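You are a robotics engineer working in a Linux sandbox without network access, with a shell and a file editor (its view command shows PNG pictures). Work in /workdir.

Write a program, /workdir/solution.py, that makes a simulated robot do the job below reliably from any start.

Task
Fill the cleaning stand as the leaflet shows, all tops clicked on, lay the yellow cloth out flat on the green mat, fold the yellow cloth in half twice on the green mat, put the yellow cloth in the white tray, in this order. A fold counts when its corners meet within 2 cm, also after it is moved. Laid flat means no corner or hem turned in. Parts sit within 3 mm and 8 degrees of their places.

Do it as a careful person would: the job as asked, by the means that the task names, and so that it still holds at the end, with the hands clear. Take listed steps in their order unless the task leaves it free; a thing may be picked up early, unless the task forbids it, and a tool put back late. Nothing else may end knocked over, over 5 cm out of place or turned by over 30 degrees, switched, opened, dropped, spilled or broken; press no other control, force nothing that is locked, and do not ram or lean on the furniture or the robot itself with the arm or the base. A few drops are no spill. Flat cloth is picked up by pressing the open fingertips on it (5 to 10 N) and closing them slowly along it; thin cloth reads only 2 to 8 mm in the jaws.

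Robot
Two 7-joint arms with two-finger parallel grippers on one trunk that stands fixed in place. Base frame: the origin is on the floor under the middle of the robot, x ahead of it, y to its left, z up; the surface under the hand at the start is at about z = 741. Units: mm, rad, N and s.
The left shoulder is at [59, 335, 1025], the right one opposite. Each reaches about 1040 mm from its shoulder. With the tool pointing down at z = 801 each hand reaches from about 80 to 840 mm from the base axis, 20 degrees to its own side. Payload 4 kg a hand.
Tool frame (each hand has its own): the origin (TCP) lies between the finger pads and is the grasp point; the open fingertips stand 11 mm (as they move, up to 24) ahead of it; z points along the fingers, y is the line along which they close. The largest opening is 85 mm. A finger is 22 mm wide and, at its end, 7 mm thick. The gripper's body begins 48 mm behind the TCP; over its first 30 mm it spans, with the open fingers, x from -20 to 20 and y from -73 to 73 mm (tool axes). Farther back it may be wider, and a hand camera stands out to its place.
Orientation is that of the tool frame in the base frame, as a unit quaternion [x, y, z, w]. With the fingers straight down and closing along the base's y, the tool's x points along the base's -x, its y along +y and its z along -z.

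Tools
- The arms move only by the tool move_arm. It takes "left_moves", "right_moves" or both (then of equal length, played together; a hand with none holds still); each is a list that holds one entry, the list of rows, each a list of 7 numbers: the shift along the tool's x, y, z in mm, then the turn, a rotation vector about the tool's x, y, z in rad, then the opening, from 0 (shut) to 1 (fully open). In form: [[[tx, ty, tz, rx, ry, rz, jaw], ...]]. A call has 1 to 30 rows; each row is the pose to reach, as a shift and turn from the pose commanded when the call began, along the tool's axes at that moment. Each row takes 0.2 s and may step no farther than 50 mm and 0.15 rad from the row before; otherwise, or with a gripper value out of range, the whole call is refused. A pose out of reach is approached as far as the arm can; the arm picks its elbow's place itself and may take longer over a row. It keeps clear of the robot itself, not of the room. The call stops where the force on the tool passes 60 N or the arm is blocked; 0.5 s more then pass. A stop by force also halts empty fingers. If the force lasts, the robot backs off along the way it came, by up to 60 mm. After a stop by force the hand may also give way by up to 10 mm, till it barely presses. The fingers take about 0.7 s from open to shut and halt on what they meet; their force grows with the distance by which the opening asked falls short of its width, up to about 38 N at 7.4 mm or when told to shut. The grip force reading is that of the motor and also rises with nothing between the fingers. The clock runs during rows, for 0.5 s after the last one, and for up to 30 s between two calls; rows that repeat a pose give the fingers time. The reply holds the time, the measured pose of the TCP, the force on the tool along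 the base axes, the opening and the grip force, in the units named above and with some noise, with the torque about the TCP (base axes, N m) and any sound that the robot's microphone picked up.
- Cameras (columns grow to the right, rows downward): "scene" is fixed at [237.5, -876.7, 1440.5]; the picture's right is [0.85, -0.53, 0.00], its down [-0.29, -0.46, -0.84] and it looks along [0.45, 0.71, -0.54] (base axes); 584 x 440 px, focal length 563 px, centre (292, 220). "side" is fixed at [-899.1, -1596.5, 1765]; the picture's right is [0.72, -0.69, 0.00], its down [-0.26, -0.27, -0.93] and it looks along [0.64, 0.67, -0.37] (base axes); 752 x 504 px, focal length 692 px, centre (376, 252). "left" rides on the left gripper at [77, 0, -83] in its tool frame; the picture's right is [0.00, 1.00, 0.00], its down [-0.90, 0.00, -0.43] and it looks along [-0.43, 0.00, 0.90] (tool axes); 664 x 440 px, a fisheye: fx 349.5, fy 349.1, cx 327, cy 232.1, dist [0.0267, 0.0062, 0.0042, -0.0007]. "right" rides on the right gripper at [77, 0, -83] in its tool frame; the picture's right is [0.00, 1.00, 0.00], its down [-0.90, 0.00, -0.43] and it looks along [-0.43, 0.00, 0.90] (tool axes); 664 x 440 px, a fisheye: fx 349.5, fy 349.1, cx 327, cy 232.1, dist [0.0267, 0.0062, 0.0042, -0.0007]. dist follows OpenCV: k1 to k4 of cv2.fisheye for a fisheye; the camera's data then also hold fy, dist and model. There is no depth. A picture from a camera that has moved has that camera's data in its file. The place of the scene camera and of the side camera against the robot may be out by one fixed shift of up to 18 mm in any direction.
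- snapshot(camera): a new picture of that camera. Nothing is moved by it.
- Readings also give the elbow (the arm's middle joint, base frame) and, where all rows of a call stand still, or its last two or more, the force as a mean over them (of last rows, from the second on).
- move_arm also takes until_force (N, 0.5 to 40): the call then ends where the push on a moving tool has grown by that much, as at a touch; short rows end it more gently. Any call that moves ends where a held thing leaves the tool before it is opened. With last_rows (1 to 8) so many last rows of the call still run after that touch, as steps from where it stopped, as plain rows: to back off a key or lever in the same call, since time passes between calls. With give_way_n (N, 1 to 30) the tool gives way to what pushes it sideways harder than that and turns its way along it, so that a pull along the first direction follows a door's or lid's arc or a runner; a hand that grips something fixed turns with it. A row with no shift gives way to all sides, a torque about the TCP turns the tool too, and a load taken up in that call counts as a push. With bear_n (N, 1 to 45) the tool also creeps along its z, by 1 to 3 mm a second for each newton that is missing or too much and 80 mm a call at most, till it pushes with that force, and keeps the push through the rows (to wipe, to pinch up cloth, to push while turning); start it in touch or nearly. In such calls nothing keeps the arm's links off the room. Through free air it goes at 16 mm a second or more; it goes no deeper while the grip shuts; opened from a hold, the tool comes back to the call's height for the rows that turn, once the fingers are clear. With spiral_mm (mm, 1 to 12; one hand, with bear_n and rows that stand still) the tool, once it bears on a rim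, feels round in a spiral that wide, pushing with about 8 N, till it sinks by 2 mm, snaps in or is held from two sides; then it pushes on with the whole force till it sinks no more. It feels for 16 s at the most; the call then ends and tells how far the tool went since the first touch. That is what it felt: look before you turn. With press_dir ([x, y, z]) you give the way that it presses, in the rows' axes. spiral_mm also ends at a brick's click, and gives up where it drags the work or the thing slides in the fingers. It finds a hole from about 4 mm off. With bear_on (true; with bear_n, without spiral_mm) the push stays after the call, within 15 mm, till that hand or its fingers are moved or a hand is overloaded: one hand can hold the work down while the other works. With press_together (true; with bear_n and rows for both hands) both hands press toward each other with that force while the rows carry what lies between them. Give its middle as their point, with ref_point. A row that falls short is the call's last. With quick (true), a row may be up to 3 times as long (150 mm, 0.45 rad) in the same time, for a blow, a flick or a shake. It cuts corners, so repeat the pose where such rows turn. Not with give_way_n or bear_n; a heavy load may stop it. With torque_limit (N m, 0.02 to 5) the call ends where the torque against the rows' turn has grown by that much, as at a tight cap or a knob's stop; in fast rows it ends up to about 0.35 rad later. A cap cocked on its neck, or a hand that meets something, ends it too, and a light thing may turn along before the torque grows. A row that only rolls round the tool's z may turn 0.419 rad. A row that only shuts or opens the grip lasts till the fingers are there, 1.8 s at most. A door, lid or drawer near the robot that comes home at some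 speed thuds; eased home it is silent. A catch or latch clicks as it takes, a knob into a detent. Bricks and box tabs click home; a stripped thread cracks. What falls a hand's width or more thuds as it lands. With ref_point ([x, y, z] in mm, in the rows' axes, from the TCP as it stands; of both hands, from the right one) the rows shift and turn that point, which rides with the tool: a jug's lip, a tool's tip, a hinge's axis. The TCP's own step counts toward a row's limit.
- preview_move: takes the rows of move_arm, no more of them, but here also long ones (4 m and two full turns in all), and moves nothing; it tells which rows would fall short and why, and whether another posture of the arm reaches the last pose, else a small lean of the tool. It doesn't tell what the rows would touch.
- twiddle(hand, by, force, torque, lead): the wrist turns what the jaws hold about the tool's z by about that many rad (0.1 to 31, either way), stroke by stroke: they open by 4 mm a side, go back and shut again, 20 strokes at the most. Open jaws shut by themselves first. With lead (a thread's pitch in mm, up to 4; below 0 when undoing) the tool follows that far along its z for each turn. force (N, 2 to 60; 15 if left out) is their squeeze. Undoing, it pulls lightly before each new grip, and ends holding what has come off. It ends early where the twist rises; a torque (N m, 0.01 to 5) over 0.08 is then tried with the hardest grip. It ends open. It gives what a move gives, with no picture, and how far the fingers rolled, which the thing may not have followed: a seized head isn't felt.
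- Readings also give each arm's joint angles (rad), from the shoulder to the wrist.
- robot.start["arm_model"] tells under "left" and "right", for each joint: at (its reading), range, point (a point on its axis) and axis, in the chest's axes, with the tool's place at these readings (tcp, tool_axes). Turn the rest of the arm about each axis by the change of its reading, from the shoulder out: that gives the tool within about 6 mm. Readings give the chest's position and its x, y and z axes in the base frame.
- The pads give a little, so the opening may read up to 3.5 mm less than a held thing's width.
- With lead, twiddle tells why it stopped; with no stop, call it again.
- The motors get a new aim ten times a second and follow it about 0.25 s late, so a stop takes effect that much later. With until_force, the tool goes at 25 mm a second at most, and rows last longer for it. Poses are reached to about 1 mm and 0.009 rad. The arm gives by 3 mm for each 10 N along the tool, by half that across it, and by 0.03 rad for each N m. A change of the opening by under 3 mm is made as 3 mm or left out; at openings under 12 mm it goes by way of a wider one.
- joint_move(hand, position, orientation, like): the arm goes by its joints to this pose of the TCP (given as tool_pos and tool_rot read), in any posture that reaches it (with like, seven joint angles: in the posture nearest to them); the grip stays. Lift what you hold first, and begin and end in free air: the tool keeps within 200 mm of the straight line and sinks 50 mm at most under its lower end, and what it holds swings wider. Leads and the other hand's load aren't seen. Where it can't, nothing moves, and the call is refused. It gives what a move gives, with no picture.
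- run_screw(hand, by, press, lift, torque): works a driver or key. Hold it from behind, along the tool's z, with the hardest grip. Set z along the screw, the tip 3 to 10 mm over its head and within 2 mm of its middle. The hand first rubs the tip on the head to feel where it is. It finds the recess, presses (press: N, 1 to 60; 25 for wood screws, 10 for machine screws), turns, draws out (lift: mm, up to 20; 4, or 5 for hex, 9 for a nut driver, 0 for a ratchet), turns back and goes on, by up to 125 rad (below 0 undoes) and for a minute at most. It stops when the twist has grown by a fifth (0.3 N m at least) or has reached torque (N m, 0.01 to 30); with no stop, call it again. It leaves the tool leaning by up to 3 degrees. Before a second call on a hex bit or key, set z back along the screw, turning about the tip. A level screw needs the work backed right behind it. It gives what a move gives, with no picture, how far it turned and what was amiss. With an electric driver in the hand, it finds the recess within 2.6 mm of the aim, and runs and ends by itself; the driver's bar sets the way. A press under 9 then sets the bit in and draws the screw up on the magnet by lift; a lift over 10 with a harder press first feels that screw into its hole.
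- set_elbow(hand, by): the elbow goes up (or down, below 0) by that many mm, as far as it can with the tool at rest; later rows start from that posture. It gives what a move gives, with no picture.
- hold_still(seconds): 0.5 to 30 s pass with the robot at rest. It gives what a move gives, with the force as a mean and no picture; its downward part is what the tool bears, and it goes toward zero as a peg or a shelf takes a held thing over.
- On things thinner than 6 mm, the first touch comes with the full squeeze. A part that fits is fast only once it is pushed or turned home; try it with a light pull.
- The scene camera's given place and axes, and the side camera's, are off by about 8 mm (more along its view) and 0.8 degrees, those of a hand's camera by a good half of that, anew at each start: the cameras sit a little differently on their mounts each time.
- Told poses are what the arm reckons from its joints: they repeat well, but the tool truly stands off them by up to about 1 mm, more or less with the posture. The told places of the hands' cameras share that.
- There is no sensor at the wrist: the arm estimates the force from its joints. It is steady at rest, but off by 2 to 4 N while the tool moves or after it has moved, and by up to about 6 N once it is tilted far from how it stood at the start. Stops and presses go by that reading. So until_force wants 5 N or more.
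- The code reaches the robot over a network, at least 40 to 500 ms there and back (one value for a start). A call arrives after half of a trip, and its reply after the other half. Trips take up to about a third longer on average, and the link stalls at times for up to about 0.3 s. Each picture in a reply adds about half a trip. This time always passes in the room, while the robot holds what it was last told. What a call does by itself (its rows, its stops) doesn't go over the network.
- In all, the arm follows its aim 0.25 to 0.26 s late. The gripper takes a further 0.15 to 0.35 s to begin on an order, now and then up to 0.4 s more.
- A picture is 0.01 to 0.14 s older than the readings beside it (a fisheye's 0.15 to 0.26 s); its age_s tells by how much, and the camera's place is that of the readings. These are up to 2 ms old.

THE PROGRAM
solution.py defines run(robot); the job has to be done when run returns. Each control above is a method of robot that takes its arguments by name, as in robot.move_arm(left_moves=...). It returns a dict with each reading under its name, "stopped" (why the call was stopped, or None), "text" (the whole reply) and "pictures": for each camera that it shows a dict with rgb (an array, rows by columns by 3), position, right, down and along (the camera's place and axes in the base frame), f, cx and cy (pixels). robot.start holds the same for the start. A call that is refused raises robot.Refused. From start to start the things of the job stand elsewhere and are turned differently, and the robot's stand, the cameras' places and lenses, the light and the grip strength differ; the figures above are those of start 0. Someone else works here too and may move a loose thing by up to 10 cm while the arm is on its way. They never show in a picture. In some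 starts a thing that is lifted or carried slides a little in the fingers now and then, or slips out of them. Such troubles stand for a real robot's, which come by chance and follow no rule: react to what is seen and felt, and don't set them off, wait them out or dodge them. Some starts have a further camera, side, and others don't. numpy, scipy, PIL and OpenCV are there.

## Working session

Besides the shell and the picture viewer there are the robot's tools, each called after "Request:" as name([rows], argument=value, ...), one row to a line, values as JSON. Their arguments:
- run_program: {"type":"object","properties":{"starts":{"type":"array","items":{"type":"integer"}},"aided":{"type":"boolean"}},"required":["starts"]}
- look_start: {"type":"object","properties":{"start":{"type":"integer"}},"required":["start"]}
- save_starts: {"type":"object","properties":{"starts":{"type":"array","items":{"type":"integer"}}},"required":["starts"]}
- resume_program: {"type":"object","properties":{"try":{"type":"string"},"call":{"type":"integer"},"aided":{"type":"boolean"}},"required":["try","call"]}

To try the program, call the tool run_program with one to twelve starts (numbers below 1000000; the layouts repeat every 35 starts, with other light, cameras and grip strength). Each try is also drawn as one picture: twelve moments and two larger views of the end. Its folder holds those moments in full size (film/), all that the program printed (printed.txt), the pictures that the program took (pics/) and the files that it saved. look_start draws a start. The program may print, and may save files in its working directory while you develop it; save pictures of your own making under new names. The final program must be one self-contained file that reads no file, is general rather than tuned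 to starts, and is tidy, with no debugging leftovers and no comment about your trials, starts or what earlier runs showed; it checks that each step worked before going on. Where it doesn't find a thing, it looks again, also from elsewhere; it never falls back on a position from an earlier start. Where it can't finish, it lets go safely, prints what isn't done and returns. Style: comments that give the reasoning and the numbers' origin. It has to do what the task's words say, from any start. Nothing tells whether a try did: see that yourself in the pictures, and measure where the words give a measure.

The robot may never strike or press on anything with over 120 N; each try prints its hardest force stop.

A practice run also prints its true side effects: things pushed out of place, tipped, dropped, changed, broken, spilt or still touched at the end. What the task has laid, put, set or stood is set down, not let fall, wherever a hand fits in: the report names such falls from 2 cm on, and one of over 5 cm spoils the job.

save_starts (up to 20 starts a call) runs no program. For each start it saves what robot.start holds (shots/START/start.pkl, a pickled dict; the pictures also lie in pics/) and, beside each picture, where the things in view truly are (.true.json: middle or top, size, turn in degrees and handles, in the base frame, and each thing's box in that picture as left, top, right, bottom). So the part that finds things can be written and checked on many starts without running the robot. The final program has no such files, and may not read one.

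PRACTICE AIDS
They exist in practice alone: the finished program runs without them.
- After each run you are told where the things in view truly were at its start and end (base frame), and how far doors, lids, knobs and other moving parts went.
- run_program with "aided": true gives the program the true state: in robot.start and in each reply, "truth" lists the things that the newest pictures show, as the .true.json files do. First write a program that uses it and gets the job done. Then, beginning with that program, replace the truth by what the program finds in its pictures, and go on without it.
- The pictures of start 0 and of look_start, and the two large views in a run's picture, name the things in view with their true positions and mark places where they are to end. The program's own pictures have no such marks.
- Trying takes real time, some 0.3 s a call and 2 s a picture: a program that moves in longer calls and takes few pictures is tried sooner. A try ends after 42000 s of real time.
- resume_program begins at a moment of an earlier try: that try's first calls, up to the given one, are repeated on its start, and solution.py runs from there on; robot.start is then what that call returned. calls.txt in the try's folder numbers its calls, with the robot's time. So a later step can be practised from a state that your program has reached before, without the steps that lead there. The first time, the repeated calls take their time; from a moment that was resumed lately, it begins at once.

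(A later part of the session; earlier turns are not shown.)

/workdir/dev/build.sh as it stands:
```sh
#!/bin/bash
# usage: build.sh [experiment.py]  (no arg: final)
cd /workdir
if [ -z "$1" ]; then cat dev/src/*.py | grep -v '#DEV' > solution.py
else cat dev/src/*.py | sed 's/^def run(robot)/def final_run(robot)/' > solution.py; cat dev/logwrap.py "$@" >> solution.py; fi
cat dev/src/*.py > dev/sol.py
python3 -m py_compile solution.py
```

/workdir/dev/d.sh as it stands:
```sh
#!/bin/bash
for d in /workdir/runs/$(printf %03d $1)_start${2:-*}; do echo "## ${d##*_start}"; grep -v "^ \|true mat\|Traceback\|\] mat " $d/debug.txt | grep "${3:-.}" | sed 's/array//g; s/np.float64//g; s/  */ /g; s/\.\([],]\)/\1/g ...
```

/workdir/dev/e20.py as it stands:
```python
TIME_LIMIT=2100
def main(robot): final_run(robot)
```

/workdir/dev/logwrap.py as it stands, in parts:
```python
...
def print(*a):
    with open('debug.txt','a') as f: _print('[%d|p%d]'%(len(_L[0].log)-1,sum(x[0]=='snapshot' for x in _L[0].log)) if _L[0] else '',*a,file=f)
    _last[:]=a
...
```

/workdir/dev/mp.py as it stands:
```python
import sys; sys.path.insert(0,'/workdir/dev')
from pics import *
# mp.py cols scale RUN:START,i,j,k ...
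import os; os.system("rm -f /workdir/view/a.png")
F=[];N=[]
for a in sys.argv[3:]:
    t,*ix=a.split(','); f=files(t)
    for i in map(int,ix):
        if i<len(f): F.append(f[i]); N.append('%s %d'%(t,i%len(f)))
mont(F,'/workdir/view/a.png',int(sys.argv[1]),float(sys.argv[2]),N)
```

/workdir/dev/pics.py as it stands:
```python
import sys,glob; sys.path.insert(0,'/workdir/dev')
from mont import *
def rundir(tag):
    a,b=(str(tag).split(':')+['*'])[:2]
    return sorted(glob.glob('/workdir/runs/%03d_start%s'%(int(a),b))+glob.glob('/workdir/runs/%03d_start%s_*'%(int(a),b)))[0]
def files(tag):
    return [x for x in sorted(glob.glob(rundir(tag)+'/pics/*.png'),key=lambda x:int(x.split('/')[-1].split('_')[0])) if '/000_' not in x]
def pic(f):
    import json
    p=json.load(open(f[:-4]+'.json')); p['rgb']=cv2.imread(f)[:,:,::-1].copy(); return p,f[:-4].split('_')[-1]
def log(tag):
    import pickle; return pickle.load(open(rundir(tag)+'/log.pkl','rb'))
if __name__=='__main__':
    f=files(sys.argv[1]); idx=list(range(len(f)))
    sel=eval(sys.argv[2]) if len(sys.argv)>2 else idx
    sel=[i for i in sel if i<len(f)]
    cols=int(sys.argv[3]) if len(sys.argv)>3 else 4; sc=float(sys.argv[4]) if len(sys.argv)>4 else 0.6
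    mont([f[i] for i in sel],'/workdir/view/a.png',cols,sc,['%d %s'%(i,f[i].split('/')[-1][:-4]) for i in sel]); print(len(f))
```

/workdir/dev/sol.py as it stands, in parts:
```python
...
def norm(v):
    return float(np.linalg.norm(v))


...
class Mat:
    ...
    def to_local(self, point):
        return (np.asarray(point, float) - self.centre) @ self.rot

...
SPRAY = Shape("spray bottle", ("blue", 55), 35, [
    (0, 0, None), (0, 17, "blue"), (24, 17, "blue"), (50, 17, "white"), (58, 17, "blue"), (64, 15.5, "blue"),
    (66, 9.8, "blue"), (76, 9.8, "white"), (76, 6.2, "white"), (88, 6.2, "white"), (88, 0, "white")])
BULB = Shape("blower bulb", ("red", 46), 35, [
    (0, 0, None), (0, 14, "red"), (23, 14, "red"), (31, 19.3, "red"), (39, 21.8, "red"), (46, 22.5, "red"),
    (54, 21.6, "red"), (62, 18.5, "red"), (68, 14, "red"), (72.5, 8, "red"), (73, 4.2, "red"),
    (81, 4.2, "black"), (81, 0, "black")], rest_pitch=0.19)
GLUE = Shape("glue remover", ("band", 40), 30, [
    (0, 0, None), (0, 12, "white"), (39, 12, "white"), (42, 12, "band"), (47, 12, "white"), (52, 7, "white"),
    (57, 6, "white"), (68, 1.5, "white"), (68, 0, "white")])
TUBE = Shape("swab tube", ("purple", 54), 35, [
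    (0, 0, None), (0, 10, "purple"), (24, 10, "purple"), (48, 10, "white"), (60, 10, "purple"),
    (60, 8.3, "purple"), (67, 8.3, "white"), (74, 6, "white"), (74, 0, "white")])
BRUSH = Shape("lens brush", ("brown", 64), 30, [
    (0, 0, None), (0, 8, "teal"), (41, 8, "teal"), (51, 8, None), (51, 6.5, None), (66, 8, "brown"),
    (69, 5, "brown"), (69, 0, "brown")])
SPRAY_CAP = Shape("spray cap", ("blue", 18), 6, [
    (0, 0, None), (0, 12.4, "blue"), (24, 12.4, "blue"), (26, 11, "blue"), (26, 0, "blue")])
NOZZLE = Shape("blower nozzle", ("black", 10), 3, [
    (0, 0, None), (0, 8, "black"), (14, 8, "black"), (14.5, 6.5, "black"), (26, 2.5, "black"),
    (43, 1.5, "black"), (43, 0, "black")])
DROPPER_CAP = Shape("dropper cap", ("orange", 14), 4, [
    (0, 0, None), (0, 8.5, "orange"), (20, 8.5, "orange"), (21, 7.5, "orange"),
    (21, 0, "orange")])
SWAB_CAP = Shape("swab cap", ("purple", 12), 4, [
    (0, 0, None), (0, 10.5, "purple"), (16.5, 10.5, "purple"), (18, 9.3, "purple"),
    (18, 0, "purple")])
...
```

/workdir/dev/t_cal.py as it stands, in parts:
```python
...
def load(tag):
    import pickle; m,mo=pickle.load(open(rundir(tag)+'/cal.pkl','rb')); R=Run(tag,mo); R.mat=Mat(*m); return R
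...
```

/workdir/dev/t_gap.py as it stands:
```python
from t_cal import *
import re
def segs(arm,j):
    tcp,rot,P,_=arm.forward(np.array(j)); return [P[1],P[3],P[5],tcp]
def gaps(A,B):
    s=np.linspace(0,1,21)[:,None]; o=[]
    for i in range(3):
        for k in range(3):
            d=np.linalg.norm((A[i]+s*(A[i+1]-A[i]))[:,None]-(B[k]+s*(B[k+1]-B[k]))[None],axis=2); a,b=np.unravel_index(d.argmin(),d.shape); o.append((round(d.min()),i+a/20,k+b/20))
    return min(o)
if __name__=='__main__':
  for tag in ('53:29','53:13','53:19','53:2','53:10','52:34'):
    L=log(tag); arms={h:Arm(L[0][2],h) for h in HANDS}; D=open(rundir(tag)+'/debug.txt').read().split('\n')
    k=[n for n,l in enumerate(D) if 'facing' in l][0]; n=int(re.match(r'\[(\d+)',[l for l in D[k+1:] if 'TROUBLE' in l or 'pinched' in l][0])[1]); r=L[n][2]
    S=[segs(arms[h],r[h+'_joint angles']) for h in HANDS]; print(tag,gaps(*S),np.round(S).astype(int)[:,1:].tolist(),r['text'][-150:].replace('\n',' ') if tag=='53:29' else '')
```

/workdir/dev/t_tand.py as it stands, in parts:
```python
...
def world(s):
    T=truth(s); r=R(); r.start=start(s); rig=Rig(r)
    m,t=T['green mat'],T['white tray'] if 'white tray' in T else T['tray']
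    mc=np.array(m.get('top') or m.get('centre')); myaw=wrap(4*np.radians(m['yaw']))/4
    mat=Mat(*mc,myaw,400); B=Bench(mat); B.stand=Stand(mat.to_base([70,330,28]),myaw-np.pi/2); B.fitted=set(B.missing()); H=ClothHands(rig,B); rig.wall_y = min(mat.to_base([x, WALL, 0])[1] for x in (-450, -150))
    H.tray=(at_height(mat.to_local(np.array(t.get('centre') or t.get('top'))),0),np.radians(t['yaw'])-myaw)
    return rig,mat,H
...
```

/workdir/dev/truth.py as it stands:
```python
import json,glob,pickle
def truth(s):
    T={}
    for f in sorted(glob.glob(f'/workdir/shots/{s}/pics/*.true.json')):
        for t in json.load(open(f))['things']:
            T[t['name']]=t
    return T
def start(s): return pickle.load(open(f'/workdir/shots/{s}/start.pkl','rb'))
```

```bash
cd /workdir && ls runs | tail -14 && dev/d.sh 075 65 '=====\|TROUBLE\|SURVEY\|grip plan' 170 | tail -50; cat dev/src/40_*.py dev/src/50_*.py
```

```text
074_start78
074_start95
075_start104
075_start111
075_start113
075_start130
075_start65
075_start72
075_start73
075_start84
075_start87
075_start91
075_start93
075_start99
## 65
# ---------------------------------------------------------------- the parts and how they look

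class Shape:
    """A solid of revolution. The profile runs from the middle of the foot round to the
    middle of the top as (height, radius, paint of the stretch that ends there)."""

    def __init__(self, name, mark, grip, profile, rest_pitch=0.0):
        self.name, self.profile = name, profile
        self.mark_paint, self.mark_height = mark  # what gives it away in a picture
        self.grip = grip  # the fingertips reach down to this height above the foot
        self.rest_pitch = rest_pitch  # how far the axis points up when it lies
        self.height = max(z for z, _, _ in profile)
        self.radius = max(r for _, r, _ in profile)
        self.paints = sorted({paint for _, _, paint in profile if paint})
        self.coarse, self.fine = self.skin(350), self.skin(3000)

    def skin(self, count):
        """About that many even surface points: places, normals scaled by area, paints."""
        stretches = list(zip(self.profile, self.profile[1:]))
        area = sum(np.pi * (a[1] + b[1]) * np.hypot(b[0] - a[0], b[1] - a[1]) for a, b in stretches)
        pitch, places, normals, paints = np.sqrt(area / count), [], [], []
        for (z0, r0, _), (z1, r1, paint) in stretches:
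            length = np.hypot(z1 - z0, r1 - r0)
            rings = int(np.ceil(length / pitch))
            for share in (np.arange(rings) + 0.5) / rings:
                z, r = z0 + share * (z1 - z0), r0 + share * (r1 - r0)
                around = max(6, int(2 * np.pi * r / pitch))
                for k in range(around if paint else 0):
                    out = heading(2 * np.pi * k / around + z)
                    places.append(out * r + UP * z)
                    normals.append((out * (z1 - z0) + UP * (r0 - r1)) * 2 * np.pi * r / around / rings)
                    paints.append(self.paints.index(paint))
        return np.array(places), np.array(normals), np.array(paints)


# Measured in pictures of the calibrated hand camera, to about half a millimetre.
SPRAY = Shape("spray bottle", ("blue", 55), 35, [
    (0, 0, None), (0, 17, "blue"), (24, 17, "blue"), (50, 17, "white"), (58, 17, "blue"), (64, 15.5, "blue"),
    (66, 9.8, "blue"), (76, 9.8, "white"), (76, 6.2, "white"), (88, 6.2, "white"), (88, 0, "white")])
BULB = Shape("blower bulb", ("red", 46), 35, [
    (0, 0, None), (0, 14, "red"), (23, 14, "red"), (31, 19.3, "red"), (39, 21.8, "red"), (46, 22.5, "red"),
    (54, 21.6, "red"), (62, 18.5, "red"), (68, 14, "red"), (72.5, 8, "red"), (73, 4.2, "red"),
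    (81, 4.2, "black"), (81, 0, "black")], rest_pitch=0.19)
GLUE = Shape("glue remover", ("band", 40), 30, [
    (0, 0, None), (0, 12, "white"), (39, 12, "white"), (42, 12, "band"), (47, 12, "white"), (52, 7, "white"),
    (57, 6, "white"), (68, 1.5, "white"), (68, 0, "white")])
TUBE = Shape("swab tube", ("purple", 54), 35, [
    (0, 0, None), (0, 10, "purple"), (24, 10, "purple"), (48, 10, "white"), (60, 10, "purple"),
    (60, 8.3, "purple"), (67, 8.3, "white"), (74, 6, "white"), (74, 0, "white")])
BRUSH = Shape("lens brush", ("brown", 64), 30, [
    (0, 0, None), (0, 8, "teal"), (41, 8, "teal"), (51, 8, None), (51, 6.5, None), (66, 8, "brown"),
    (69, 5, "brown"), (69, 0, "brown")])
SPRAY_CAP = Shape("spray cap", ("blue", 18), 6, [
    (0, 0, None), (0, 12.4, "blue"), (24, 12.4, "blue"), (26, 11, "blue"), (26, 0, "blue")])
NOZZLE = Shape("blower nozzle", ("black", 10), 3, [
    (0, 0, None), (0, 8, "black"), (14, 8, "black"), (14.5, 6.5, "black"), (26, 2.5, "black"),
    (43, 1.5, "black"), (43, 0, "black")])
DROPPER_CAP = Shape("dropper cap", ("orange", 14), 4, [
    (0, 0, None), (0, 8.5, "orange"), (20, 8.5, "orange"), (21, 7.5, "orange"),
    (21, 0, "orange")])
SWAB_CAP = Shape("swab cap", ("purple", 12), 4, [
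    (0, 0, None), (0, 10.5, "purple"), (16.5, 10.5, "purple"), (18, 9.3, "purple"),
    (18, 0, "purple")])

# The leaflet: these go into the holes in this order, from the widest to the narrowest,
# and then the tops go on.
BODIES = [SPRAY, BULB, GLUE, TUBE, BRUSH]
# For each top: its body, the height of its foot on that body once it has clicked, and the
# length of the tight stretch before the click (both by touch).
TOPS = {SPRAY_CAP: (SPRAY, 66.0, 1.3), SWAB_CAP: (TUBE, 60.0, 1.3), DROPPER_CAP: (GLUE, 52.0, 1.5),
        NOZZLE: (BULB, 73.0, 6.5)}
CAPS = (SPRAY_CAP, SWAB_CAP, DROPPER_CAP)


def axes_along(axis):
    """A frame whose z is the given unit vector."""
    x = unit(np.cross([0.1, 0.3, 0.2], axis))
    return np.column_stack([x, np.cross(axis, x), axis])



class Part:
    """A shape at a place: the middle of its foot, and its axis from foot to top."""

    def __init__(self, shape, foot, axis=UP):
        self.shape, self.foot, self.axis = shape, np.asarray(foot, float), np.asarray(axis, float)
        self.middle = self.at(shape.height / 2)
        self.upright = self.axis[2] > 0.9
        self.lying = abs(self.axis[2]) < 0.5

    def at(self, height):
        return self.foot + height * self.axis

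    def cloud(self):
        return self.foot + self.shape.coarse[0] @ axes_along(self.axis).T

    def lowest(self):
        level = norm(self.axis[:2])
        return min(self.at(z)[2] - r * level for z, r, _ in self.shape.profile)

    def moved(self, shift, spin=(0.0, 0.0, 0.0)):
        """Shifted, and turned about its middle."""
        axis = turn(spin) @ self.axis
        return Part(self.shape, self.middle + shift - axis * self.shape.height / 2, axis)

    def carried(self, old, new):
        """Where it is after riding with a tool from one pose to another."""
        rot = new[1] @ old[1].T
        return Part(self.shape, new[0] + rot @ (self.foot - old[0]), rot @ self.axis)

    def reversed(self):
        return Part(self.shape, self.at(self.shape.height), -self.axis)

    def resting_on(self, z):
        return self.moved(UP * (z - self.lowest()))


# ---------------------------------------------------------------- the stand

# Each body's hole: distance from the stand's middle toward its narrow end, and radius.
HOLES = {SPRAY: (-77.5, 18.0), BULB: (-23.5, 15.0), GLUE: (24.0, 13.0), TUBE: (57.5, 11.0), BRUSH: (87.5, 9.0)}
STAND_LENGTH, STAND_WIDTH, STAND_HEIGHT, HOLE_DEPTH = 212.0, 56.0, 30.0, 22.0


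class Stand:
    """The middle of the stand's top face, and the yaw from its wide to its narrow end."""

    def __init__(self, top, yaw):
        self.top, self.yaw = top, yaw

    def hole(self, shape):
        return self.top + HOLES[shape][0] * heading(self.yaw)

    def cloud(self):
        block = np.mgrid[-0.5:0.5:28j, -0.5:0.5:8j, -1:0:3j].reshape(3, -1).T
        return self.top + block * [STAND_LENGTH, STAND_WIDTH, STAND_HEIGHT] @ turn(UP * self.yaw).T


def ring(radius, count):
    return radius * np.array([heading(2 * np.pi * k / count) for k in range(count)])


def shifted(image, offset):
    """The image whose every pixel shows what lay `offset` (columns, rows) away from it."""
    return cv2.warpAffine(image, np.float32([[1, 0, -offset[0]], [0, 1, -offset[1]]]), image.shape[::-1])


def search_stand(views, mat):
    """Find the row of five places that each show an empty hole or the body that belongs
    there. Returns the stand, to about 2 mm, and how well it fits (1 at best)."""
    pitch = 2.0
    grid = bench_grid(mat, pitch) + UP * STAND_HEIGHT
    fingers = [view.own_fingers() for view in views]
    light = seen_from_above(views, [np.log(view.value + 0.05) for view in views], fingers, grid)
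    signs = {}
    for shape, (_, radius) in HOLES.items():
        # A hole is darker than the top face nearly all the way round.
        steps = [shifted(light, out * (radius + 3) / pitch) - shifted(light, out * (radius - 3) / pitch)
                 for out in ring(1, 12)]
        marks = [np.maximum(paint_map(view, shape.mark_paint), 0) for view in views]
        paint = seen_from_above(views, marks, fingers, grid + UP * (shape.mark_height - HOLE_DEPTH))
        paint = cv2.GaussianBlur(paint, (0, 0), 0.8 * shape.radius / pitch)
        signs[shape] = np.maximum(np.tanh(np.sort(steps, axis=0)[2] / 0.3), 0.8 * paint / max(paint.max(), 0.03))
    best = (-1.0, None)
    for yaw in np.arange(-np.pi, np.pi, 0.02):
        total = sum(shifted(sign, HOLES[shape][0] * heading(yaw) / pitch) for shape, sign in signs.items())
        if total.max() > best[0]:
            best = (total.max(), Stand(grid.reshape(-1, 3)[np.argmax(total)], mat.yaw + yaw))
    return best[1], best[0] / len(HOLES)


def measure_hole(view, centre, radius, unknown):
    """The middle of an empty hole within 4 mm of `centre`, from its rim; None if not seen."""
    outward, light = ring(1, 48), np.log(view.value + 0.05)
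    for search in (5.0, 2.5):
        offsets = np.arange(-search - 1, search + 1.1, 0.25)
        pixels = view.project(centre + outward[:, None] * (radius + offsets)[:, None])
        clear = (view.inside(pixels) & (sample(unknown.astype(np.float32), pixels) < 0.5)).all(axis=1)
        shift, slope = peak_offsets(ndimage.gaussian_filter1d(sample(light, pixels), 2.0, axis=1, order=1), offsets)
        good = clear & (slope > 0.02)
        if good.sum() < 26:
            return None
        terms = np.column_stack([outward[good, :2], np.ones(good.sum())])
        fit = least_squares(lambda v: terms @ v - shift[good], np.zeros(3), loss="soft_l1", f_scale=0.3)
        centre = centre + [*fit.x[:2], 0]
    return centre if abs(fit.x[2] + 0.3) < 1.0 and np.sum(np.abs(fit.fun) < 0.7) >= 24 else None
grep: /workdir/runs/061_start65/debug.txt: No such file or directory
```

```bash
cd /workdir && cat dev/src/20_*.py; cat dev/mock.py
```

```text
# ---------------------------------------------------------------- arms

ASIDE = {"left": 0.0, "right": 0.3}  # when both hands work together, the right elbow makes room for the left wrist


class Arm:
    """Kinematics of one arm, from robot.start["arm_model"]."""

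    def __init__(self, start, hand):
        model = start["arm_model"][hand]
        origin, axes = np.array(start["chest position"]), np.array(start["chest axes"])
        self.zero = np.array(model["at"])
        self.limits = np.array(model["range"])
        self.points = origin + np.array(model["point"]) @ axes
        self.axes = unit(np.array(model["axis"]) @ axes)
        self.tcp = origin + np.array(model["tcp"]) @ axes
        self.tool = Rotation.from_matrix((np.array(model["tool_axes"]) @ axes).T).as_matrix()
        self.shoulder, elbow, wrist = self.points[[1, 3, 5]]
        self.span = norm(elbow - self.shoulder) + norm(wrist - elbow)
        self.hand_length = norm(self.tcp - wrist)

    def forward(self, joints):
        """TCP, tool axes, and a point on and the direction of every joint's axis."""
        rot, shift, points, axes = np.eye(3), np.zeros(3), [], []
        for point, axis, angle in zip(self.points, self.axes, joints - self.zero):
            points.append(rot @ point + shift)
            axes.append(rot @ axis)
            step = turn(axis * angle)
            shift, rot = shift + rot @ (point - step @ point), rot @ step
        return rot @ self.tcp + shift, rot @ self.tool, np.array(points), np.array(axes)

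    def follow(self, joints, pos, rot, elbow_y=None, rounds=3):
        """Joint angles at a nearby pose, by least joint motion as the robot picks them;
        with elbow_y, the one posture that has the elbow at that y."""
        for _ in range(rounds):
            tcp, tool, points, axes = self.forward(joints)
            jacobian = np.vstack([np.cross(axes, tcp - points).T / 1000, axes.T])
            error = np.r_[(pos - tcp) / 1000, cv2.Rodrigues(rot @ tool.T)[0].ravel()]
            if elbow_y is not None:
                sway = np.cross(axes, points[3] - points)[:, 1] * (np.arange(7) < 3) / 1000
                jacobian = np.vstack([jacobian, sway])
                error = np.r_[error, np.clip(elbow_y - points[3, 1], -20, 20) / 1000]
            damped = jacobian @ jacobian.T + 1e-5 * np.eye(len(error))
            step = jacobian.T @ np.linalg.solve(damped, error)
            joints = joints + step * min(1.0, 0.5 / max(np.abs(step).max(), 1e-9))
        return joints

    def posture(self, pos, rot, elbow_y):
        """Joint angles for any pose, elbow up: followed from a plain posture with the fingers down."""
        joints = np.array([0.0, 0.6, 0.0, 1.3, 0.0, 1.24, 0.0])
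        plain = self.forward(joints)[:2]
        for share in np.linspace(0, 1, 20):
            joints = self.follow(joints, *self.between(plain, (pos, rot), share), elbow_y)
        return joints

    def give(self, joints, force):
        """How far a force on the TCP bends the arm. These joint stiffnesses (N mm per rad)
        match the stated 3 mm for 10 N, and show that it bends outward as well as up."""
        tcp, _, points, axes = self.forward(joints)
        levers = np.cross(axes, tcp - points)
        return levers.T @ (levers @ force / np.repeat([1.8e6, 5e5], [4, 3]))

    def wrist(self, pos, rot):
        return pos - self.hand_length * rot[:, 2]

    def spare_reach(self, pos, rot):
        """How much farther from the shoulder the wrist could be."""
        return self.span - norm(self.wrist(pos, rot) - self.shoulder)

    def within_reach(self, pos, rot):
        """The position, drawn in toward the shoulder at the same height if it is too far."""
        pos = np.array(pos, float)
        for _ in range(4):
            pos += heading(self.outward(self.wrist(pos, rot))) * min(self.spare_reach(pos, rot) - 20, 0)
        return pos

    def outward(self, pos):
        return bearing(pos - self.shoulder)

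    def between(self, start, end, share):
        """The pose that share of the way from one pose to another. The wrist's stop lies
        where the camera faces the shoulder, so a large turn goes round the other way."""
        numbers = []
        for pos, rot in (start, end):
            yaw, lean = yaw_and_lean(rot)
            numbers.append(np.r_[pos, self.outward(pos) + wrap(yaw - self.outward(pos)), lean])
        change = numbers[1] - numbers[0]
        if abs(wrap(change[3])) < 0.6:
            change[3] = wrap(change[3])
        mixed = numbers[0] + share * change
        return mixed[:3], tool_rot(mixed[3], mixed[4:])


class Rig:
    """The robot, moved by poses in the base frame."""

    def __init__(self, robot):
        self.robot = robot
        self.state = robot.start
        self.arms = {hand: Arm(robot.start, hand) for hand in HANDS}
        self.jaws = {hand: FULL_OPENING for hand in HANDS}
        self.mounts = {hand: np.zeros(7) for hand in HANDS}
        self.clicks = 0
        self.wall_y = 400.0  # beside the left elbow; on the safe side until the mat is found

    def pos(self, hand):
        return np.array(self.state[hand + "_tool_pos"], float)

    def rot(self, hand):
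        return Rotation.from_quat(self.state[hand + "_tool_rot"]).as_matrix()

    def pose(self, hand):
        return self.pos(hand), self.rot(hand)

    def joints(self, hand):
        return np.array(self.state[hand + "_joint angles"], float)

    def opening(self, hand):
        return self.state[hand + "_opening"]

    def squeeze(self, hand):
        return self.state[hand + "_gripper_force"]

    def force(self, hand):
        return np.array(self.state[hand + "_contact_force"], float)

    def look(self, hand):
        picture = self.robot.snapshot(camera=hand)["pictures"][hand]
        return View(picture, hand, self.pose(hand), self.opening(hand), self.mounts[hand])

    def steps(self, routes, stride):
        """Cut routes (hand: list of poses, played together) into rows of at most
        `stride` mm and 0.13 rad, which leaves room under the limit of 0.15 rad."""
        rows = {hand: [] for hand in routes}
        here = {hand: self.pose(hand) for hand in routes}
        for leg in zip(*routes.values()):
            count = 1
            for hand, goal in zip(routes, leg):
                probe = [self.arms[hand].between(here[hand], goal, s)[1] for s in np.linspace(0, 1, 5)]
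                angle = 4 * max(norm(rotvec_of(a.T @ b)) for a, b in zip(probe, probe[1:]))
                count = max(count, int(np.ceil(max(norm(goal[0] - here[hand][0]) / stride, angle / 0.13))))
            for hand, goal in zip(routes, leg):
                rows[hand] += [self.arms[hand].between(here[hand], goal, (k + 1) / count) for k in range(count)]
                here[hand] = goal
        return rows

    def row_to(self, hand, pos, rot):
        """The shift and turn, in the tool's axes, from where the hand is to that pose."""
        return (pos - self.pos(hand)) @ self.rot(hand), rotvec_of(self.rot(hand).T @ rot)

    def send(self, rows, **options):
        """One move_arm call; rows are (shift, turn, opening in mm) in the tool's axes."""
        moves = {hand + "_moves": [[[*map(float, shift), *map(float, spin), float(np.clip(jaw / FULL_OPENING, 0, 1))]
                                    for shift, spin, jaw in own]] for hand, own in rows.items()}
        try:
            self.state = self.robot.move_arm(**moves, **options)
        except self.robot.Refused as refusal:
            raise Trouble(f"a move was refused: {refusal}") from None
        for hand, own in rows.items():
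            self.jaws[hand] = own[-1][2]
        self.clicks += any(word in str(self.state.get("heard")) for word in ("snap", "click"))
        return self.state["stopped"]

    def play(self, routes, stride=45.0, jaw=None, **options):
        """Run routes; returns why the robot stopped early, or None. Two resting rows end
        them, because pictures lag the readings and the arm takes that long to settle."""
        poses = {hand: own + own[-1:] * 2 for hand, own in self.steps(routes, stride).items()}
        if not self.spares_wall(poses.get("left", [])):
            raise Trouble("the left elbow would come too near the wall")
        while any(poses.values()):
            rows = {hand: [(*self.row_to(hand, *pose), self.jaws[hand] if jaw is None else jaw) for pose in own[:30]]
                    for hand, own in poses.items()}
            # A rotation vector flips over at half a turn, so a call ends before that.
            count = min(next((k for k, row in enumerate(own) if norm(row[1]) > 2.9), len(own))
                        for own in rows.values())
            stopped = self.send({hand: own[:max(count, 1)] for hand, own in rows.items()}, **options)
            if stopped:
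                return stopped
            poses = {hand: own[max(count, 1):] for hand, own in poses.items()}
        return None

    def travel(self, routes, within=3.0, **options):
        """Run routes through free air, and make sure that the hands arrive."""
        for _ in range(3):
            if stopped := self.play(routes, **options):
                raise Trouble(stopped)
            routes = {hand: own[-1:] for hand, own in routes.items()}
            miss = max(norm(self.pos(hand) - own[0][0]) for hand, own in routes.items())
            if miss < within:
                return
        if miss > max(within, 3):
            raise Trouble(f"a hand stays {miss:.0f} mm short of its aim")

    def go(self, hand, pos, rot=None, **options):
        self.travel({hand: [(np.asarray(pos, float), self.rot(hand) if rot is None else rot)]}, **options)

    def feel(self, hand, pos, rot=None, force=6.0, stride=4.0):
        """Move slowly until the push has grown by `force`; tells whether it did."""
        goal = (np.asarray(pos, float), self.rot(hand) if rot is None else rot)
        return bool(self.play({hand: [goal]}, stride, until_force=force))

    def fingers(self, hands, openings, **options):
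        """Stand still and step the fingers through openings (mm), one a row."""
        still = np.zeros(3)
        return self.send({hand: [(still, still, jaw) for jaw in openings] for hand in hands}, **options)

    def press(self, hand, force, floor):
        """Push down harder and harder, till there is a click, that force is reached or the
        TCP has sunk to the height `floor`; then ease off. The arm is a spring, so the aim
        goes on against the way that it bends or has strayed, which keeps the push straight."""
        clicks, start, jaw = self.clicks, self.pos(hand), self.jaws[hand]
        sunk = still = np.zeros(3)
        for _ in range(14):
            missing = force - self.force(hand)[2]
            if self.clicks > clicks or missing < 2 or self.pos(hand)[2] < floor:
                break
            bend = self.arms[hand].give(self.joints(hand), min(2 * missing, 16) * UP)
            step = -(bend + at_height(self.pos(hand) - start, 0)) @ self.rot(hand)
            stopped = self.send({hand: [(step * share, still, jaw) for share in (0.5, 1, 1, 1)]})
            sunk = still if stopped else sunk + step  # a stop takes the aim back by itself
            print('press', self.pos(hand) - UP * floor, self.force(hand), self.state.get('heard'), self.opening(hand), (stopped or '')[:70]) #DEV
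            if stopped:
                break
        self.send({hand: [(-sunk * share, still, jaw) for share in (0.25, 0.5, 0.75, 1, 1)]})

    def sound_posture(self, hand, pos, rot, aside=0.0):
        """Joint angles with the elbow between shoulder and wrist, and well off the wall;
        or to the right of there by that share of the radius of the circle on which it can swing."""
        arm = self.arms[hand]
        radius = np.sqrt(max(arm.spare_reach(pos, rot), 0) * arm.span / 2)
        midway = (arm.shoulder[1] + arm.wrist(pos, rot)[1]) / 2 - aside * radius
        return arm.posture(pos, rot, np.clip(self.wall_y - 250, midway - 130, midway - 20))

    def arms_fit(self, poses):
        """Whether both hands can hover over these poses at once: the robot keeps the arms' middle lines 127 mm apart."""
        lines = []
        for hand, (pos, rot) in poses.items():
            tcp, _, points, _ = self.arms[hand].forward(self.sound_posture(hand, pos + 70 * UP, rot, ASIDE[hand]))
            lines.append(np.linspace(points[[3, 5]], [points[5], tcp], 20).reshape(-1, 3))
        return np.linalg.norm(lines[0][:, None] - lines[1], axis=2).min() > 133

    def can_work_at(self, hand, pos, rot):
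        """Whether a pose is in reach, off the joints' stops, and with the wrist not so
        straight that small moves would swing the arm about."""
        arm = self.arms[hand]
        if arm.spare_reach(pos, rot) < 10 or abs(wrap(yaw_and_lean(rot)[0] - arm.outward(pos))) > 2.6:
            return False
        joints = self.sound_posture(hand, pos, rot)
        inside = (joints > arm.limits[:, 0] + 0.2) & (joints < arm.limits[:, 1] - [0.2, 0.2, 0.2, 0.15, 0.5, 0.08, 0.2])
        return inside.all() and joints[5] > 0.35 and norm(arm.forward(joints)[0] - pos) < 2

    def swing_to(self, hand, pos, rot, aside=0.0, halvings=2):
        """Go by the joints, high in the air, into a sound posture; rows let the elbow drift.
        Where the robot finds no way, it goes in shorter stages."""
        like = self.sound_posture(hand, self.arms[hand].within_reach(pos, rot), rot, aside)
        pos, rot = self.arms[hand].forward(like)[:2]
        try:
            self.state = self.robot.joint_move(hand=hand, position=pos.tolist(), like=like.tolist(),
                                               orientation=Rotation.from_matrix(rot).as_quat().tolist())
        except self.robot.Refused:
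            if halvings == 0:
                return self.go(hand, pos, rot, within=10)
            self.swing_to(hand, *self.arms[hand].between(self.pose(hand), (pos, rot), 0.5), aside, halvings - 1)
            return self.swing_to(hand, pos, rot, aside, halvings - 1)
        if self.state["stopped"]:
            raise Trouble(self.state["stopped"])
        self.fingers([hand], [self.jaws[hand]])  # time to settle

    def look_at(self, hand, target, distance, rot, slant=0.2):
        """A picture with the target that far away, in the part clear of the fingers;
        a slant of 0.48 would put it in the middle."""
        self.jaws[hand] = FULL_OPENING
        self.swing_to(hand, target - rot @ (distance * unit([-slant, 0, 1]) + HAND_CAMERA), rot)
        return self.look(hand)

    def spares_wall(self, poses, margin=0.0):
        """Whether the left elbow would stay off the wall through these rows."""
        arm, joints = self.arms["left"], self.joints("left")
        limit = max(self.wall_y - 95 - margin, arm.forward(joints)[2][3, 1] + 5)  # the elbow's shell is 65 mm thick
        for pos, rot in poses:
            joints = arm.follow(joints, pos, rot)
            if arm.forward(joints)[2][3, 1] > limit:
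                return False
        return True

from t_tand import *
np.set_printoptions(precision=2,suppress=True,linewidth=220)
class Mock:
    class Refused(Exception): pass
    def __init__(s,rig,mat):
        s.rig,s.mat=rig,mat; s.q={h:rig.joints(h) for h in HANDS}; s.jaw={h:85. for h in HANDS}; s.reset(); rig.robot=s; rig.state=s.st()
    def reset(s): s.hist=[]
    def st(s,stop=None):
        d={'stopped':stop,'time_s':0}
        for h in HANDS:
            p,r=s.rig.arms[h].forward(s.q[h])[:2]
            d.update({h+'_tool_pos':p,h+'_tool_rot':Rotation.from_matrix(r).as_quat(),h+'_joint angles':s.q[h].copy(),h+'_gripper_force':5,h+'_opening':max(s.jaw[h],2.3),h+'_contact_force':np.zeros(3)})
        return d
    def note(s): s.hist.append(np.r_[gaps(*[segs(s.rig.arms[h],s.q[h]) for h in HANDS])[0],s.q['left'],s.q['right']])
    def joint_move(s,hand,like,**k): s.q[hand]=np.array(like); s.note(); return s.st()
    def move_arm(s,until_force=None,**k):
        R={h:k[h+'_moves'][0] for h in HANDS if h+'_moves' in k}; P={h:s.rig.arms[h].forward(s.q[h])[:2] for h in R}
        for rows in zip(*R.values()):
            for h,w in zip(R,rows):
                p,r=P[h]; pp,rr=p+r@w[:3],r@turn(w[3:6]); s.q[h]=s.rig.arms[h].follow(s.q[h],pp,rr,rounds=4); s.jaw[h]=w[6]*85
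            s.note()
            if until_force==6 and (pp+tip_ahead(s.jaw[h])*rr[:,2])[2]<s.mat.centre[2]+4: return s.st('touch')
        return s.st()
    def rep(s):
        H=np.array(s.hist); s.reset(); i=H[:,0].argmin()
        return 'gap %d@%d/%d j4 %.2f %.2f j6 %.2f..%.2f j7 %.1f %.1f'%(H[i,0],i,len(H),H[:,4].max(),H[:,11].max(),H[:,[6,13]].min(),H[:,[6,13]].max(),abs(H[:,7]).max(),abs(H[:,14]).max())
class C_:
    def __init__(s,p): s.point=s.tip=np.array([*p,0.])
class FakePatch:
    def __init__(s,cs): s.corners=[C_(c) for c in cs]; s.middle=np.mean([c.tip for c in s.corners],0)
    def still_there(s,*a): return True
    def four_corners(s): return s.corners
    def box(s): return s.middle,-AHEAD,0,0
    def farthest(s,d): return max(s.corners,key=lambda c:c.tip@d)
def mock(k):
    rig,mat,H=world(k); M=Mock(rig,mat); rig.look=lambda h:None; F=Folder(rig,H.bench); F.hands.tray=H.tray
    park(rig,'left'); rig.look_at('right',mat.to_base([-30,0,0]),410,pitched(mat.yaw,.25),.23); M.reset(); return M,F
```

```bash
cd /workdir && dev/d.sh 75 65 '=====\|TROUBLE\|SURVEY\|grip plan' 170 | tail -24; ls runs/075_start65 runs/075_start65/pics | head -30;  ls runs/075_start65/pics | tail -8; cat dev/t_tand.py | head -30
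```

```text
[224|p52] grip plan [-1.54 0. 0. 75.94 7. ]
[230|p54] grip plan [-1.54 0. 0. 75.94 7. ]
[252|p58] ===== blower nozzle 0 628.7
[252|p58] grip plan [ 2.37 -0.25 0. 8.84 7. ]
[252|p58] grip plan [ 2.37 -0.25 0. 8.84 7. ]
[256|p59] TROUBLE the blower nozzle is no longer where it was
[275|p65] SURVEY [('blower nozzle', 'ERR [-1.8 -0. 1.9] tilt 90/102')] []
[275|p65] ===== blower nozzle 1 693.4
[275|p65] TROUBLE there is no way to grip the blower nozzle
[293|p71] SURVEY [('blower nozzle', 'ERR [-2.9 -0.7 1.9] tilt 90/102')] []
[293|p71] ===== blower nozzle 2 740.4
[293|p71] TROUBLE there is no way to grip the blower nozzle
[311|p77] SURVEY [('blower nozzle', 'ERR [-2.2 -0. 1.9] tilt 90/102')] []
[311|p77] ===== blower nozzle 3 784.6
[311|p77] TROUBLE there is no way to grip the blower nozzle
[329|p83] SURVEY [('blower nozzle', 'ERR [-1.8 -0.4 1.9] tilt 90/102')] []
[329|p83] ===== blower nozzle 4 835.2
[329|p83] TROUBLE there is no way to grip the blower nozzle
[347|p89] SURVEY [('blower nozzle', 'ERR [-2.1 -0.3 1.9] tilt 90/102')] []
[347|p89] ===== blower nozzle 5 880.6
[347|p89] TROUBLE there is no way to grip the blower nozzle
[365|p95] SURVEY [('blower nozzle', 'ERR [-1.8 -0.1 1.9] tilt 90/102')] []
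[365|p95] ===== blower nozzle 6 927.2
[365|p95] TROUBLE there is no way to grip the blower nozzle
runs/075_start65:
cal.pkl
calls.txt
debug.txt
film
film.png
log.pkl
pics
printed.txt
solution.py

runs/075_start65/pics:
000_left.json
000_left.png
000_right.json
000_right.png
000_scene.json
000_scene.png
000_side.json
000_side.png
007_left.json
007_left.png
011_left.json
011_left.png
015_left.json
015_left.png
019_left.json
019_left.png
023_left.json
023_left.png
405_left.json
405_left.png
408_left.json
408_left.png
411_left.json
411_left.png
414_left.json
414_left.png
from truth import *
from sol import *
from t_gap import segs,gaps
class R: pass
def world(s):
    T=truth(s); r=R(); r.start=start(s); rig=Rig(r)
    m,t=T['green mat'],T['white tray'] if 'white tray' in T else T['tray']
    mc=np.array(m.get('top') or m.get('centre')); myaw=wrap(4*np.radians(m['yaw']))/4
    mat=Mat(*mc,myaw,400); B=Bench(mat); B.stand=Stand(mat.to_base([70,330,28]),myaw-np.pi/2); B.fitted=set(B.missing()); H=ClothHands(rig,B); rig.wall_y = min(mat.to_base([x, WALL, 0])[1] for x in (-450, -150))
    H.tray=(at_height(mat.to_local(np.array(t.get('centre') or t.get('top'))),0),np.radians(t['yaw'])-myaw)
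    return rig,mat,H
def gap(rig,poses): return gaps(*[segs(rig.arms[h],rig.sound_posture(h,*poses[h])) for h in HANDS])[0]
if __name__=='__main__':
  for s in range(35):
    rig,mat,H=world(s); o=[]
    for C,f in (((118,-135),1.45),((100,-150),1.3),((80,-170),1.15)):
        C=np.array([*C,0.]); al=heading(f-np.pi/2); g={'right':C-14*al+33*heading(f),'left':C-283*al+33*heading(f)}
        try: P={h:H.pinch_pose(h,g[h],[f-np.pi/2]) for h in HANDS}
        except Trouble as t: o.append(str(t)[-14:]); continue
        o.append(str([gap(rig,{h:(p+z*UP,r) for h,(p,r) in P.items()}) for z in (0,70)])+' %.1f %.1f'%(P['left'][1][2,0],P['right'][1][2,0]))
    e=np.array([BENCH_FRONT-OVERHANG+CLOTH/2,STRIP_Y-CLOTH/4+PINCH/2,8])
    o.append(str([gap(rig,{h:H.reaching(h,e+d-SIDES[h]*134*AHEAD,pitched(mat.yaw,0)) for h in HANDS}) for d in ([85,85,0],[0,0,0],[0,-48,30],[0,-48,170])]))
    print(s,mat.centre[:2],'%.0f'%np.degrees(mat.yaw),' | '.join(o))
```

```bash
cd /workdir/dev && python3 mp.py 3 0.75 75:65,59,60,61,62,63,64 && cat src/30_*.py | head -40; grep -n "moved\|true\|Truly\|truly" ../runs/075_start65/printed.txt | head
```

```text
# ---------------------------------------------------------------- mat and camera calibration

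MAT_THICKNESS = 2.0
# The workplace, from the middle of the mat in the mat's axes: the bench's front and left
# edges, the wall beside it (found by touch), and the nearest that the leaflet stands.
BENCH_FRONT, BENCH_LEFT, WALL, LEAFLET = -244.0, 528.0, 551.0, 210.0


class Mat:
    """The green mat. Its axes (x away from the robot, y to the left) are the bench's."""

    def __init__(self, x, y, z, yaw, side):
        self.centre = np.array([x, y, z])
        self.z, self.bench_z, self.yaw, self.half = z, z - MAT_THICKNESS, yaw, side / 2
        self.rot = turn(UP * yaw)

    def to_base(self, local):
        return self.centre + np.asarray(local, float) @ self.rot.T

    def to_local(self, point):
        return (np.asarray(point, float) - self.centre) @ self.rot

    def ground(self, point):
        return self.z if np.abs(self.to_local(point)[:2]).max() < self.half else self.bench_z


def green(view):
    return view.hued(115, 165, 0.2)


def rough_mat(views, z):
    """The square round the green seen in the views, taking it to lie at height z."""
    points = [view.on_plane(outline(found[0]), z)[:, :2]
              for view in views if (found := blobs(green(view), 8000))]
    if not points:
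        raise Trouble("the green mat is not in view")
    (x, y), size, degrees = cv2.minAreaRect(np.vstack(points).astype(np.float32))
    return Mat(x, y, z, wrap(4 * np.radians(degrees)) / 4, max(size))
```

View /workdir/view/a.png

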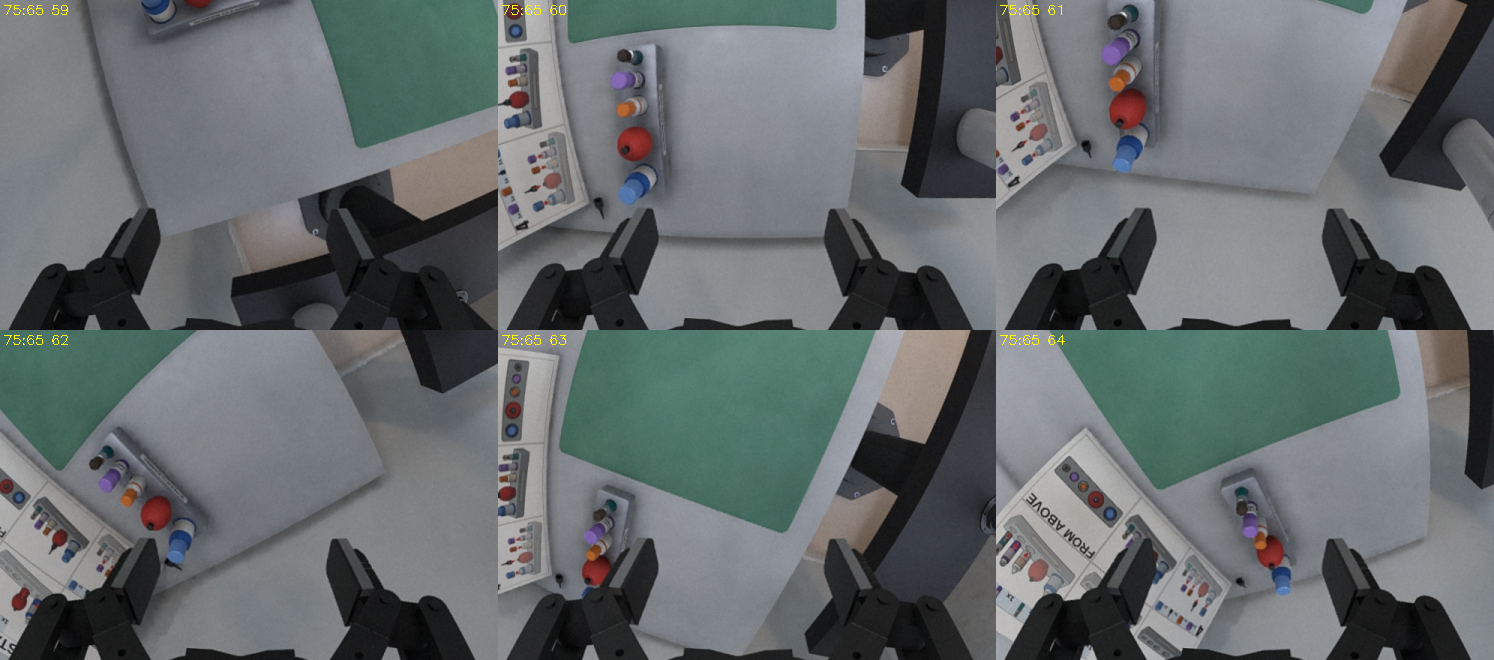

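```bash
cd /workdir/dev && cat logwrap.py | head -70; python3 - <<'E'
import pickle,numpy as np
L=pickle.load(open('../runs/075_start65/log.pkl','rb'))
print(type(L),len(L)); 
last=None
for i,e in enumerate(L):
    r=e[-1] if isinstance(e,(tuple,list)) else e
    t=r.get('truth') if isinstance(r,dict) else None
    if t:
        for o in t:
            if 'nozzle' in o['name']:
                c=np.array(o.get('centre') or o.get('top'))
                if last is None or np.linalg.norm(c-last)>1: print(i,o); last=c
E
```

```text
# ---- dev logging wrapper
import pickle as _pk, time as _tm, traceback as _tb
class _Log:
    def __init__(s,robot):
        s._r=robot; s.start=robot.start; s.Refused=robot.Refused; s.log=[('start',{},s._strip(robot.start))]; s.truth={}; s._tr(robot.start)
    def _tr(s,r):
        t=r.get('truth')
        if t:
            for x in (t['things'] if isinstance(t,dict) else t): s.truth[x['name']]=x
    def _strip(s,r):
        r=dict(r); r['pictures']={c:{k:v for k,v in p.items() if k!='rgb'} for c,p in (r.get('pictures') or {}).items()}; return r
    def __getattr__(s,n):
        f=getattr(s._r,n)
        def call(**kw):
            t=_tm.time()
            try: r=f(**kw)
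            except s.Refused as e:
                s.log.append((n,kw,{'refused':str(e)})); raise
            q=s._strip(r); q['real']=_tm.time()-t; s.log.append((n,kw,q)); s._tr(r); return r
        return call
_print=print
_L=[None]
def print(*a):
    with open('debug.txt','a') as f: _print('[%d|p%d]'%(len(_L[0].log)-1,sum(x[0]=='snapshot' for x in _L[0].log)) if _L[0] else '',*a,file=f)
    _last[:]=a
_last=[]
np.set_printoptions(precision=2,suppress=True,linewidth=200)
def run(robot):
    L=_Log(robot); _L[0]=L; t=_tm.time()
    try: main(L)
    except Exception: print(_tb.format_exc()); _print(_tb.format_exc()[-120:]); _last[:]=[]
    finally:
        _pk.dump(L.log,open('log.pkl','wb')); _print('real %.0f s;'%(_tm.time()-t),' '.join(map(str,_last))[:200])
_N=dict(zip([SPRAY,BULB,GLUE,TUBE,BRUSH,SPRAY_CAP,NOZZLE,DROPPER_CAP,SWAB_CAP],['screen spray bottle','dust blower bulb','glue remover bottle','swab tube','lens brush','spray cap','blower nozzle','dropper cap','swab cap']))
def TRUE(shape):
    t=_L[0].truth.get(_N[shape]); return t and (t['centre'],t['tilt'])
def ERR(p):
    t=_L[0].truth.get(_N[p.shape] if isinstance(p,Part) else 'cleaning stand')
    if not t: return ''
    if isinstance(p,Part): return 'ERR %s tilt %.0f/%d'%(np.round(p.middle-t['centre'],1),np.degrees(np.arccos(np.clip(p.axis[2],-1,1))),t['tilt'])
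    return 'ERR %s yaw %.1f'%(np.round(p.top-UP*15-t['centre'],1),np.degrees(wrap(p.yaw-np.radians(t['yaw']))))
def SAVE(mat,mo):
    _pk.dump((np.r_[mat.centre,mat.yaw,2*mat.half],mo),open('cal.pkl','wb')); print('true mat',_L[0].truth.get('green mat'))
def BAD(p):
    t=_L[0].truth.get(_N[p.shape])
    if not t: return False
    ax=UP if t['tilt']<45 else heading(np.radians(t['yaw'])) if t['tilt']<135 else -UP
    return norm(p.middle-t['centre'])>4.5 or p.axis@ax<0.9
def CLOTH_(mat,label='',snap=True):
    if snap: _L[0].snapshot(camera='scene')
    t=_L[0].truth.get('yellow cloth')
    if not t: return None
    c=mat.to_local(np.array(t['own_corners'])); print('CLOTH',label,np.round(c).astype(int).tolist(),t.get('lies_open'),'t',[x[2]['time_s'] for x in _L[0].log if 'time_s' in x[2]][-1]); return c
TIME_LIMIT=1e9
ARC_TEST=[]
<class 'list'> 370
0 {'name': 'blower nozzle', 'centre': [706.0, 435.0, 755.0], 'size': [16.0, 16.0, 42.0], 'yaw': 137.0, 'tilt': 90, 'foot_top_z': [747.0, 763.0]}
255 {'name': 'blower nozzle', 'centre': [727.0, 502.0, 753.0], 'size': [16.0, 16.0, 42.0], 'yaw': -179.0, 'tilt': 102, 'foot_top_z': [739.0, 767.0]}
```

```bash
cd /workdir/dev && cat truth.py | head -20; ./build.sh e20.py; cat > t_parts.py <<'E'
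from t_tand import *
np.set_printoptions(precision=0,suppress=True,linewidth=220)
N=dict(zip([SPRAY,BULB,GLUE,TUBE,BRUSH,SPRAY_CAP,NOZZLE,DROPPER_CAP,SWAB_CAP],['screen spray bottle','dust blower bulb','glue remover bottle','swab tube','lens brush','spray cap','blower nozzle','dropper cap','swab cap']))
if __name__=='__main__':
  P=[]
  for s in range(35):
    rig,mat,H=world(s); T=truth(s)
    st=T['cleaning stand']
    o=[(n[:6],*mat.to_local(T[n]['centre'])[:2].round().astype(int).tolist()) for n in N.values() if n in T]
    P+=[x[1:] for x in o]
    print(s,mat.to_local(st['centre'])[:2],round(st['yaw']-np.degrees(mat.yaw)),[x for x in o if x[1]>20 or x[2]>470], len(o))
  P=np.array(P); print(P.min(0),P.max(0))
E
python3 t_parts.py
```

```text
import json,glob,pickle
def truth(s):
    T={}
    for f in sorted(glob.glob(f'/workdir/shots/{s}/pics/*.true.json')):
        for t in json.load(open(f))['things']:
            T[t['name']]=t
    return T
def start(s): return pickle.load(open(f'/workdir/shots/{s}/start.pkl','rb'))
0 [ 72. 329.] -90 [('swab t', -157, 491)] 9
1 [ 73. 330.] -90 [] 9
2 [ 71. 330.] -90 [('blower', -95, 471)] 9
3 [ 68. 331.] -90 [] 9
4 [ 68. 330.] -90 [('screen', -164, 484), ('droppe', 10, 474)] 9
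5 [ 67. 330.] -90 [('screen', -216, 490), ('glue r', 36, 487)] 9
6 [ 73. 329.] -90 [] 9
7 [ 71. 330.] -90 [('dust b', -34, 478)] 9
8 [ 72. 329.] -90 [] 9
9 [ 69. 330.] -90 [('droppe', -45, 517)] 9
10 [ 73. 329.] -90 [('glue r', -109, 494), ('swab t', -54, 489)] 9
11 [ 73. 330.] -90 [] 9
12 [ 70. 329.] -90 [] 9
13 [ 67. 330.] -90 [] 9
14 [ 73. 329.] -90 [] 9
15 [ 72. 329.] -90 [('glue r', 88, 470), ('droppe', -132, 483)] 9
16 [ 68. 330.] -90 [('dust b', -169, 473), ('droppe', 140, 267)] 9
17 [ 72. 330.] -90 [('swab c', -23, 471)] 9
18 [ 70. 330.] -90 [('screen', 0, 482), ('spray ', -118, 485)] 9
19 [ 69. 330.] -90 [('glue r', -168, 486), ('droppe', 100, 110)] 9cat: e20.py: No such file or directory
Traceback (most recent call last):
  File "/workdir/dev/t_parts.py", line 8, in <module>
    st=T['cleaning stand']
       ~^^^^^^^^^^^^^^^^^^
KeyError: 'cleaning stand'
```

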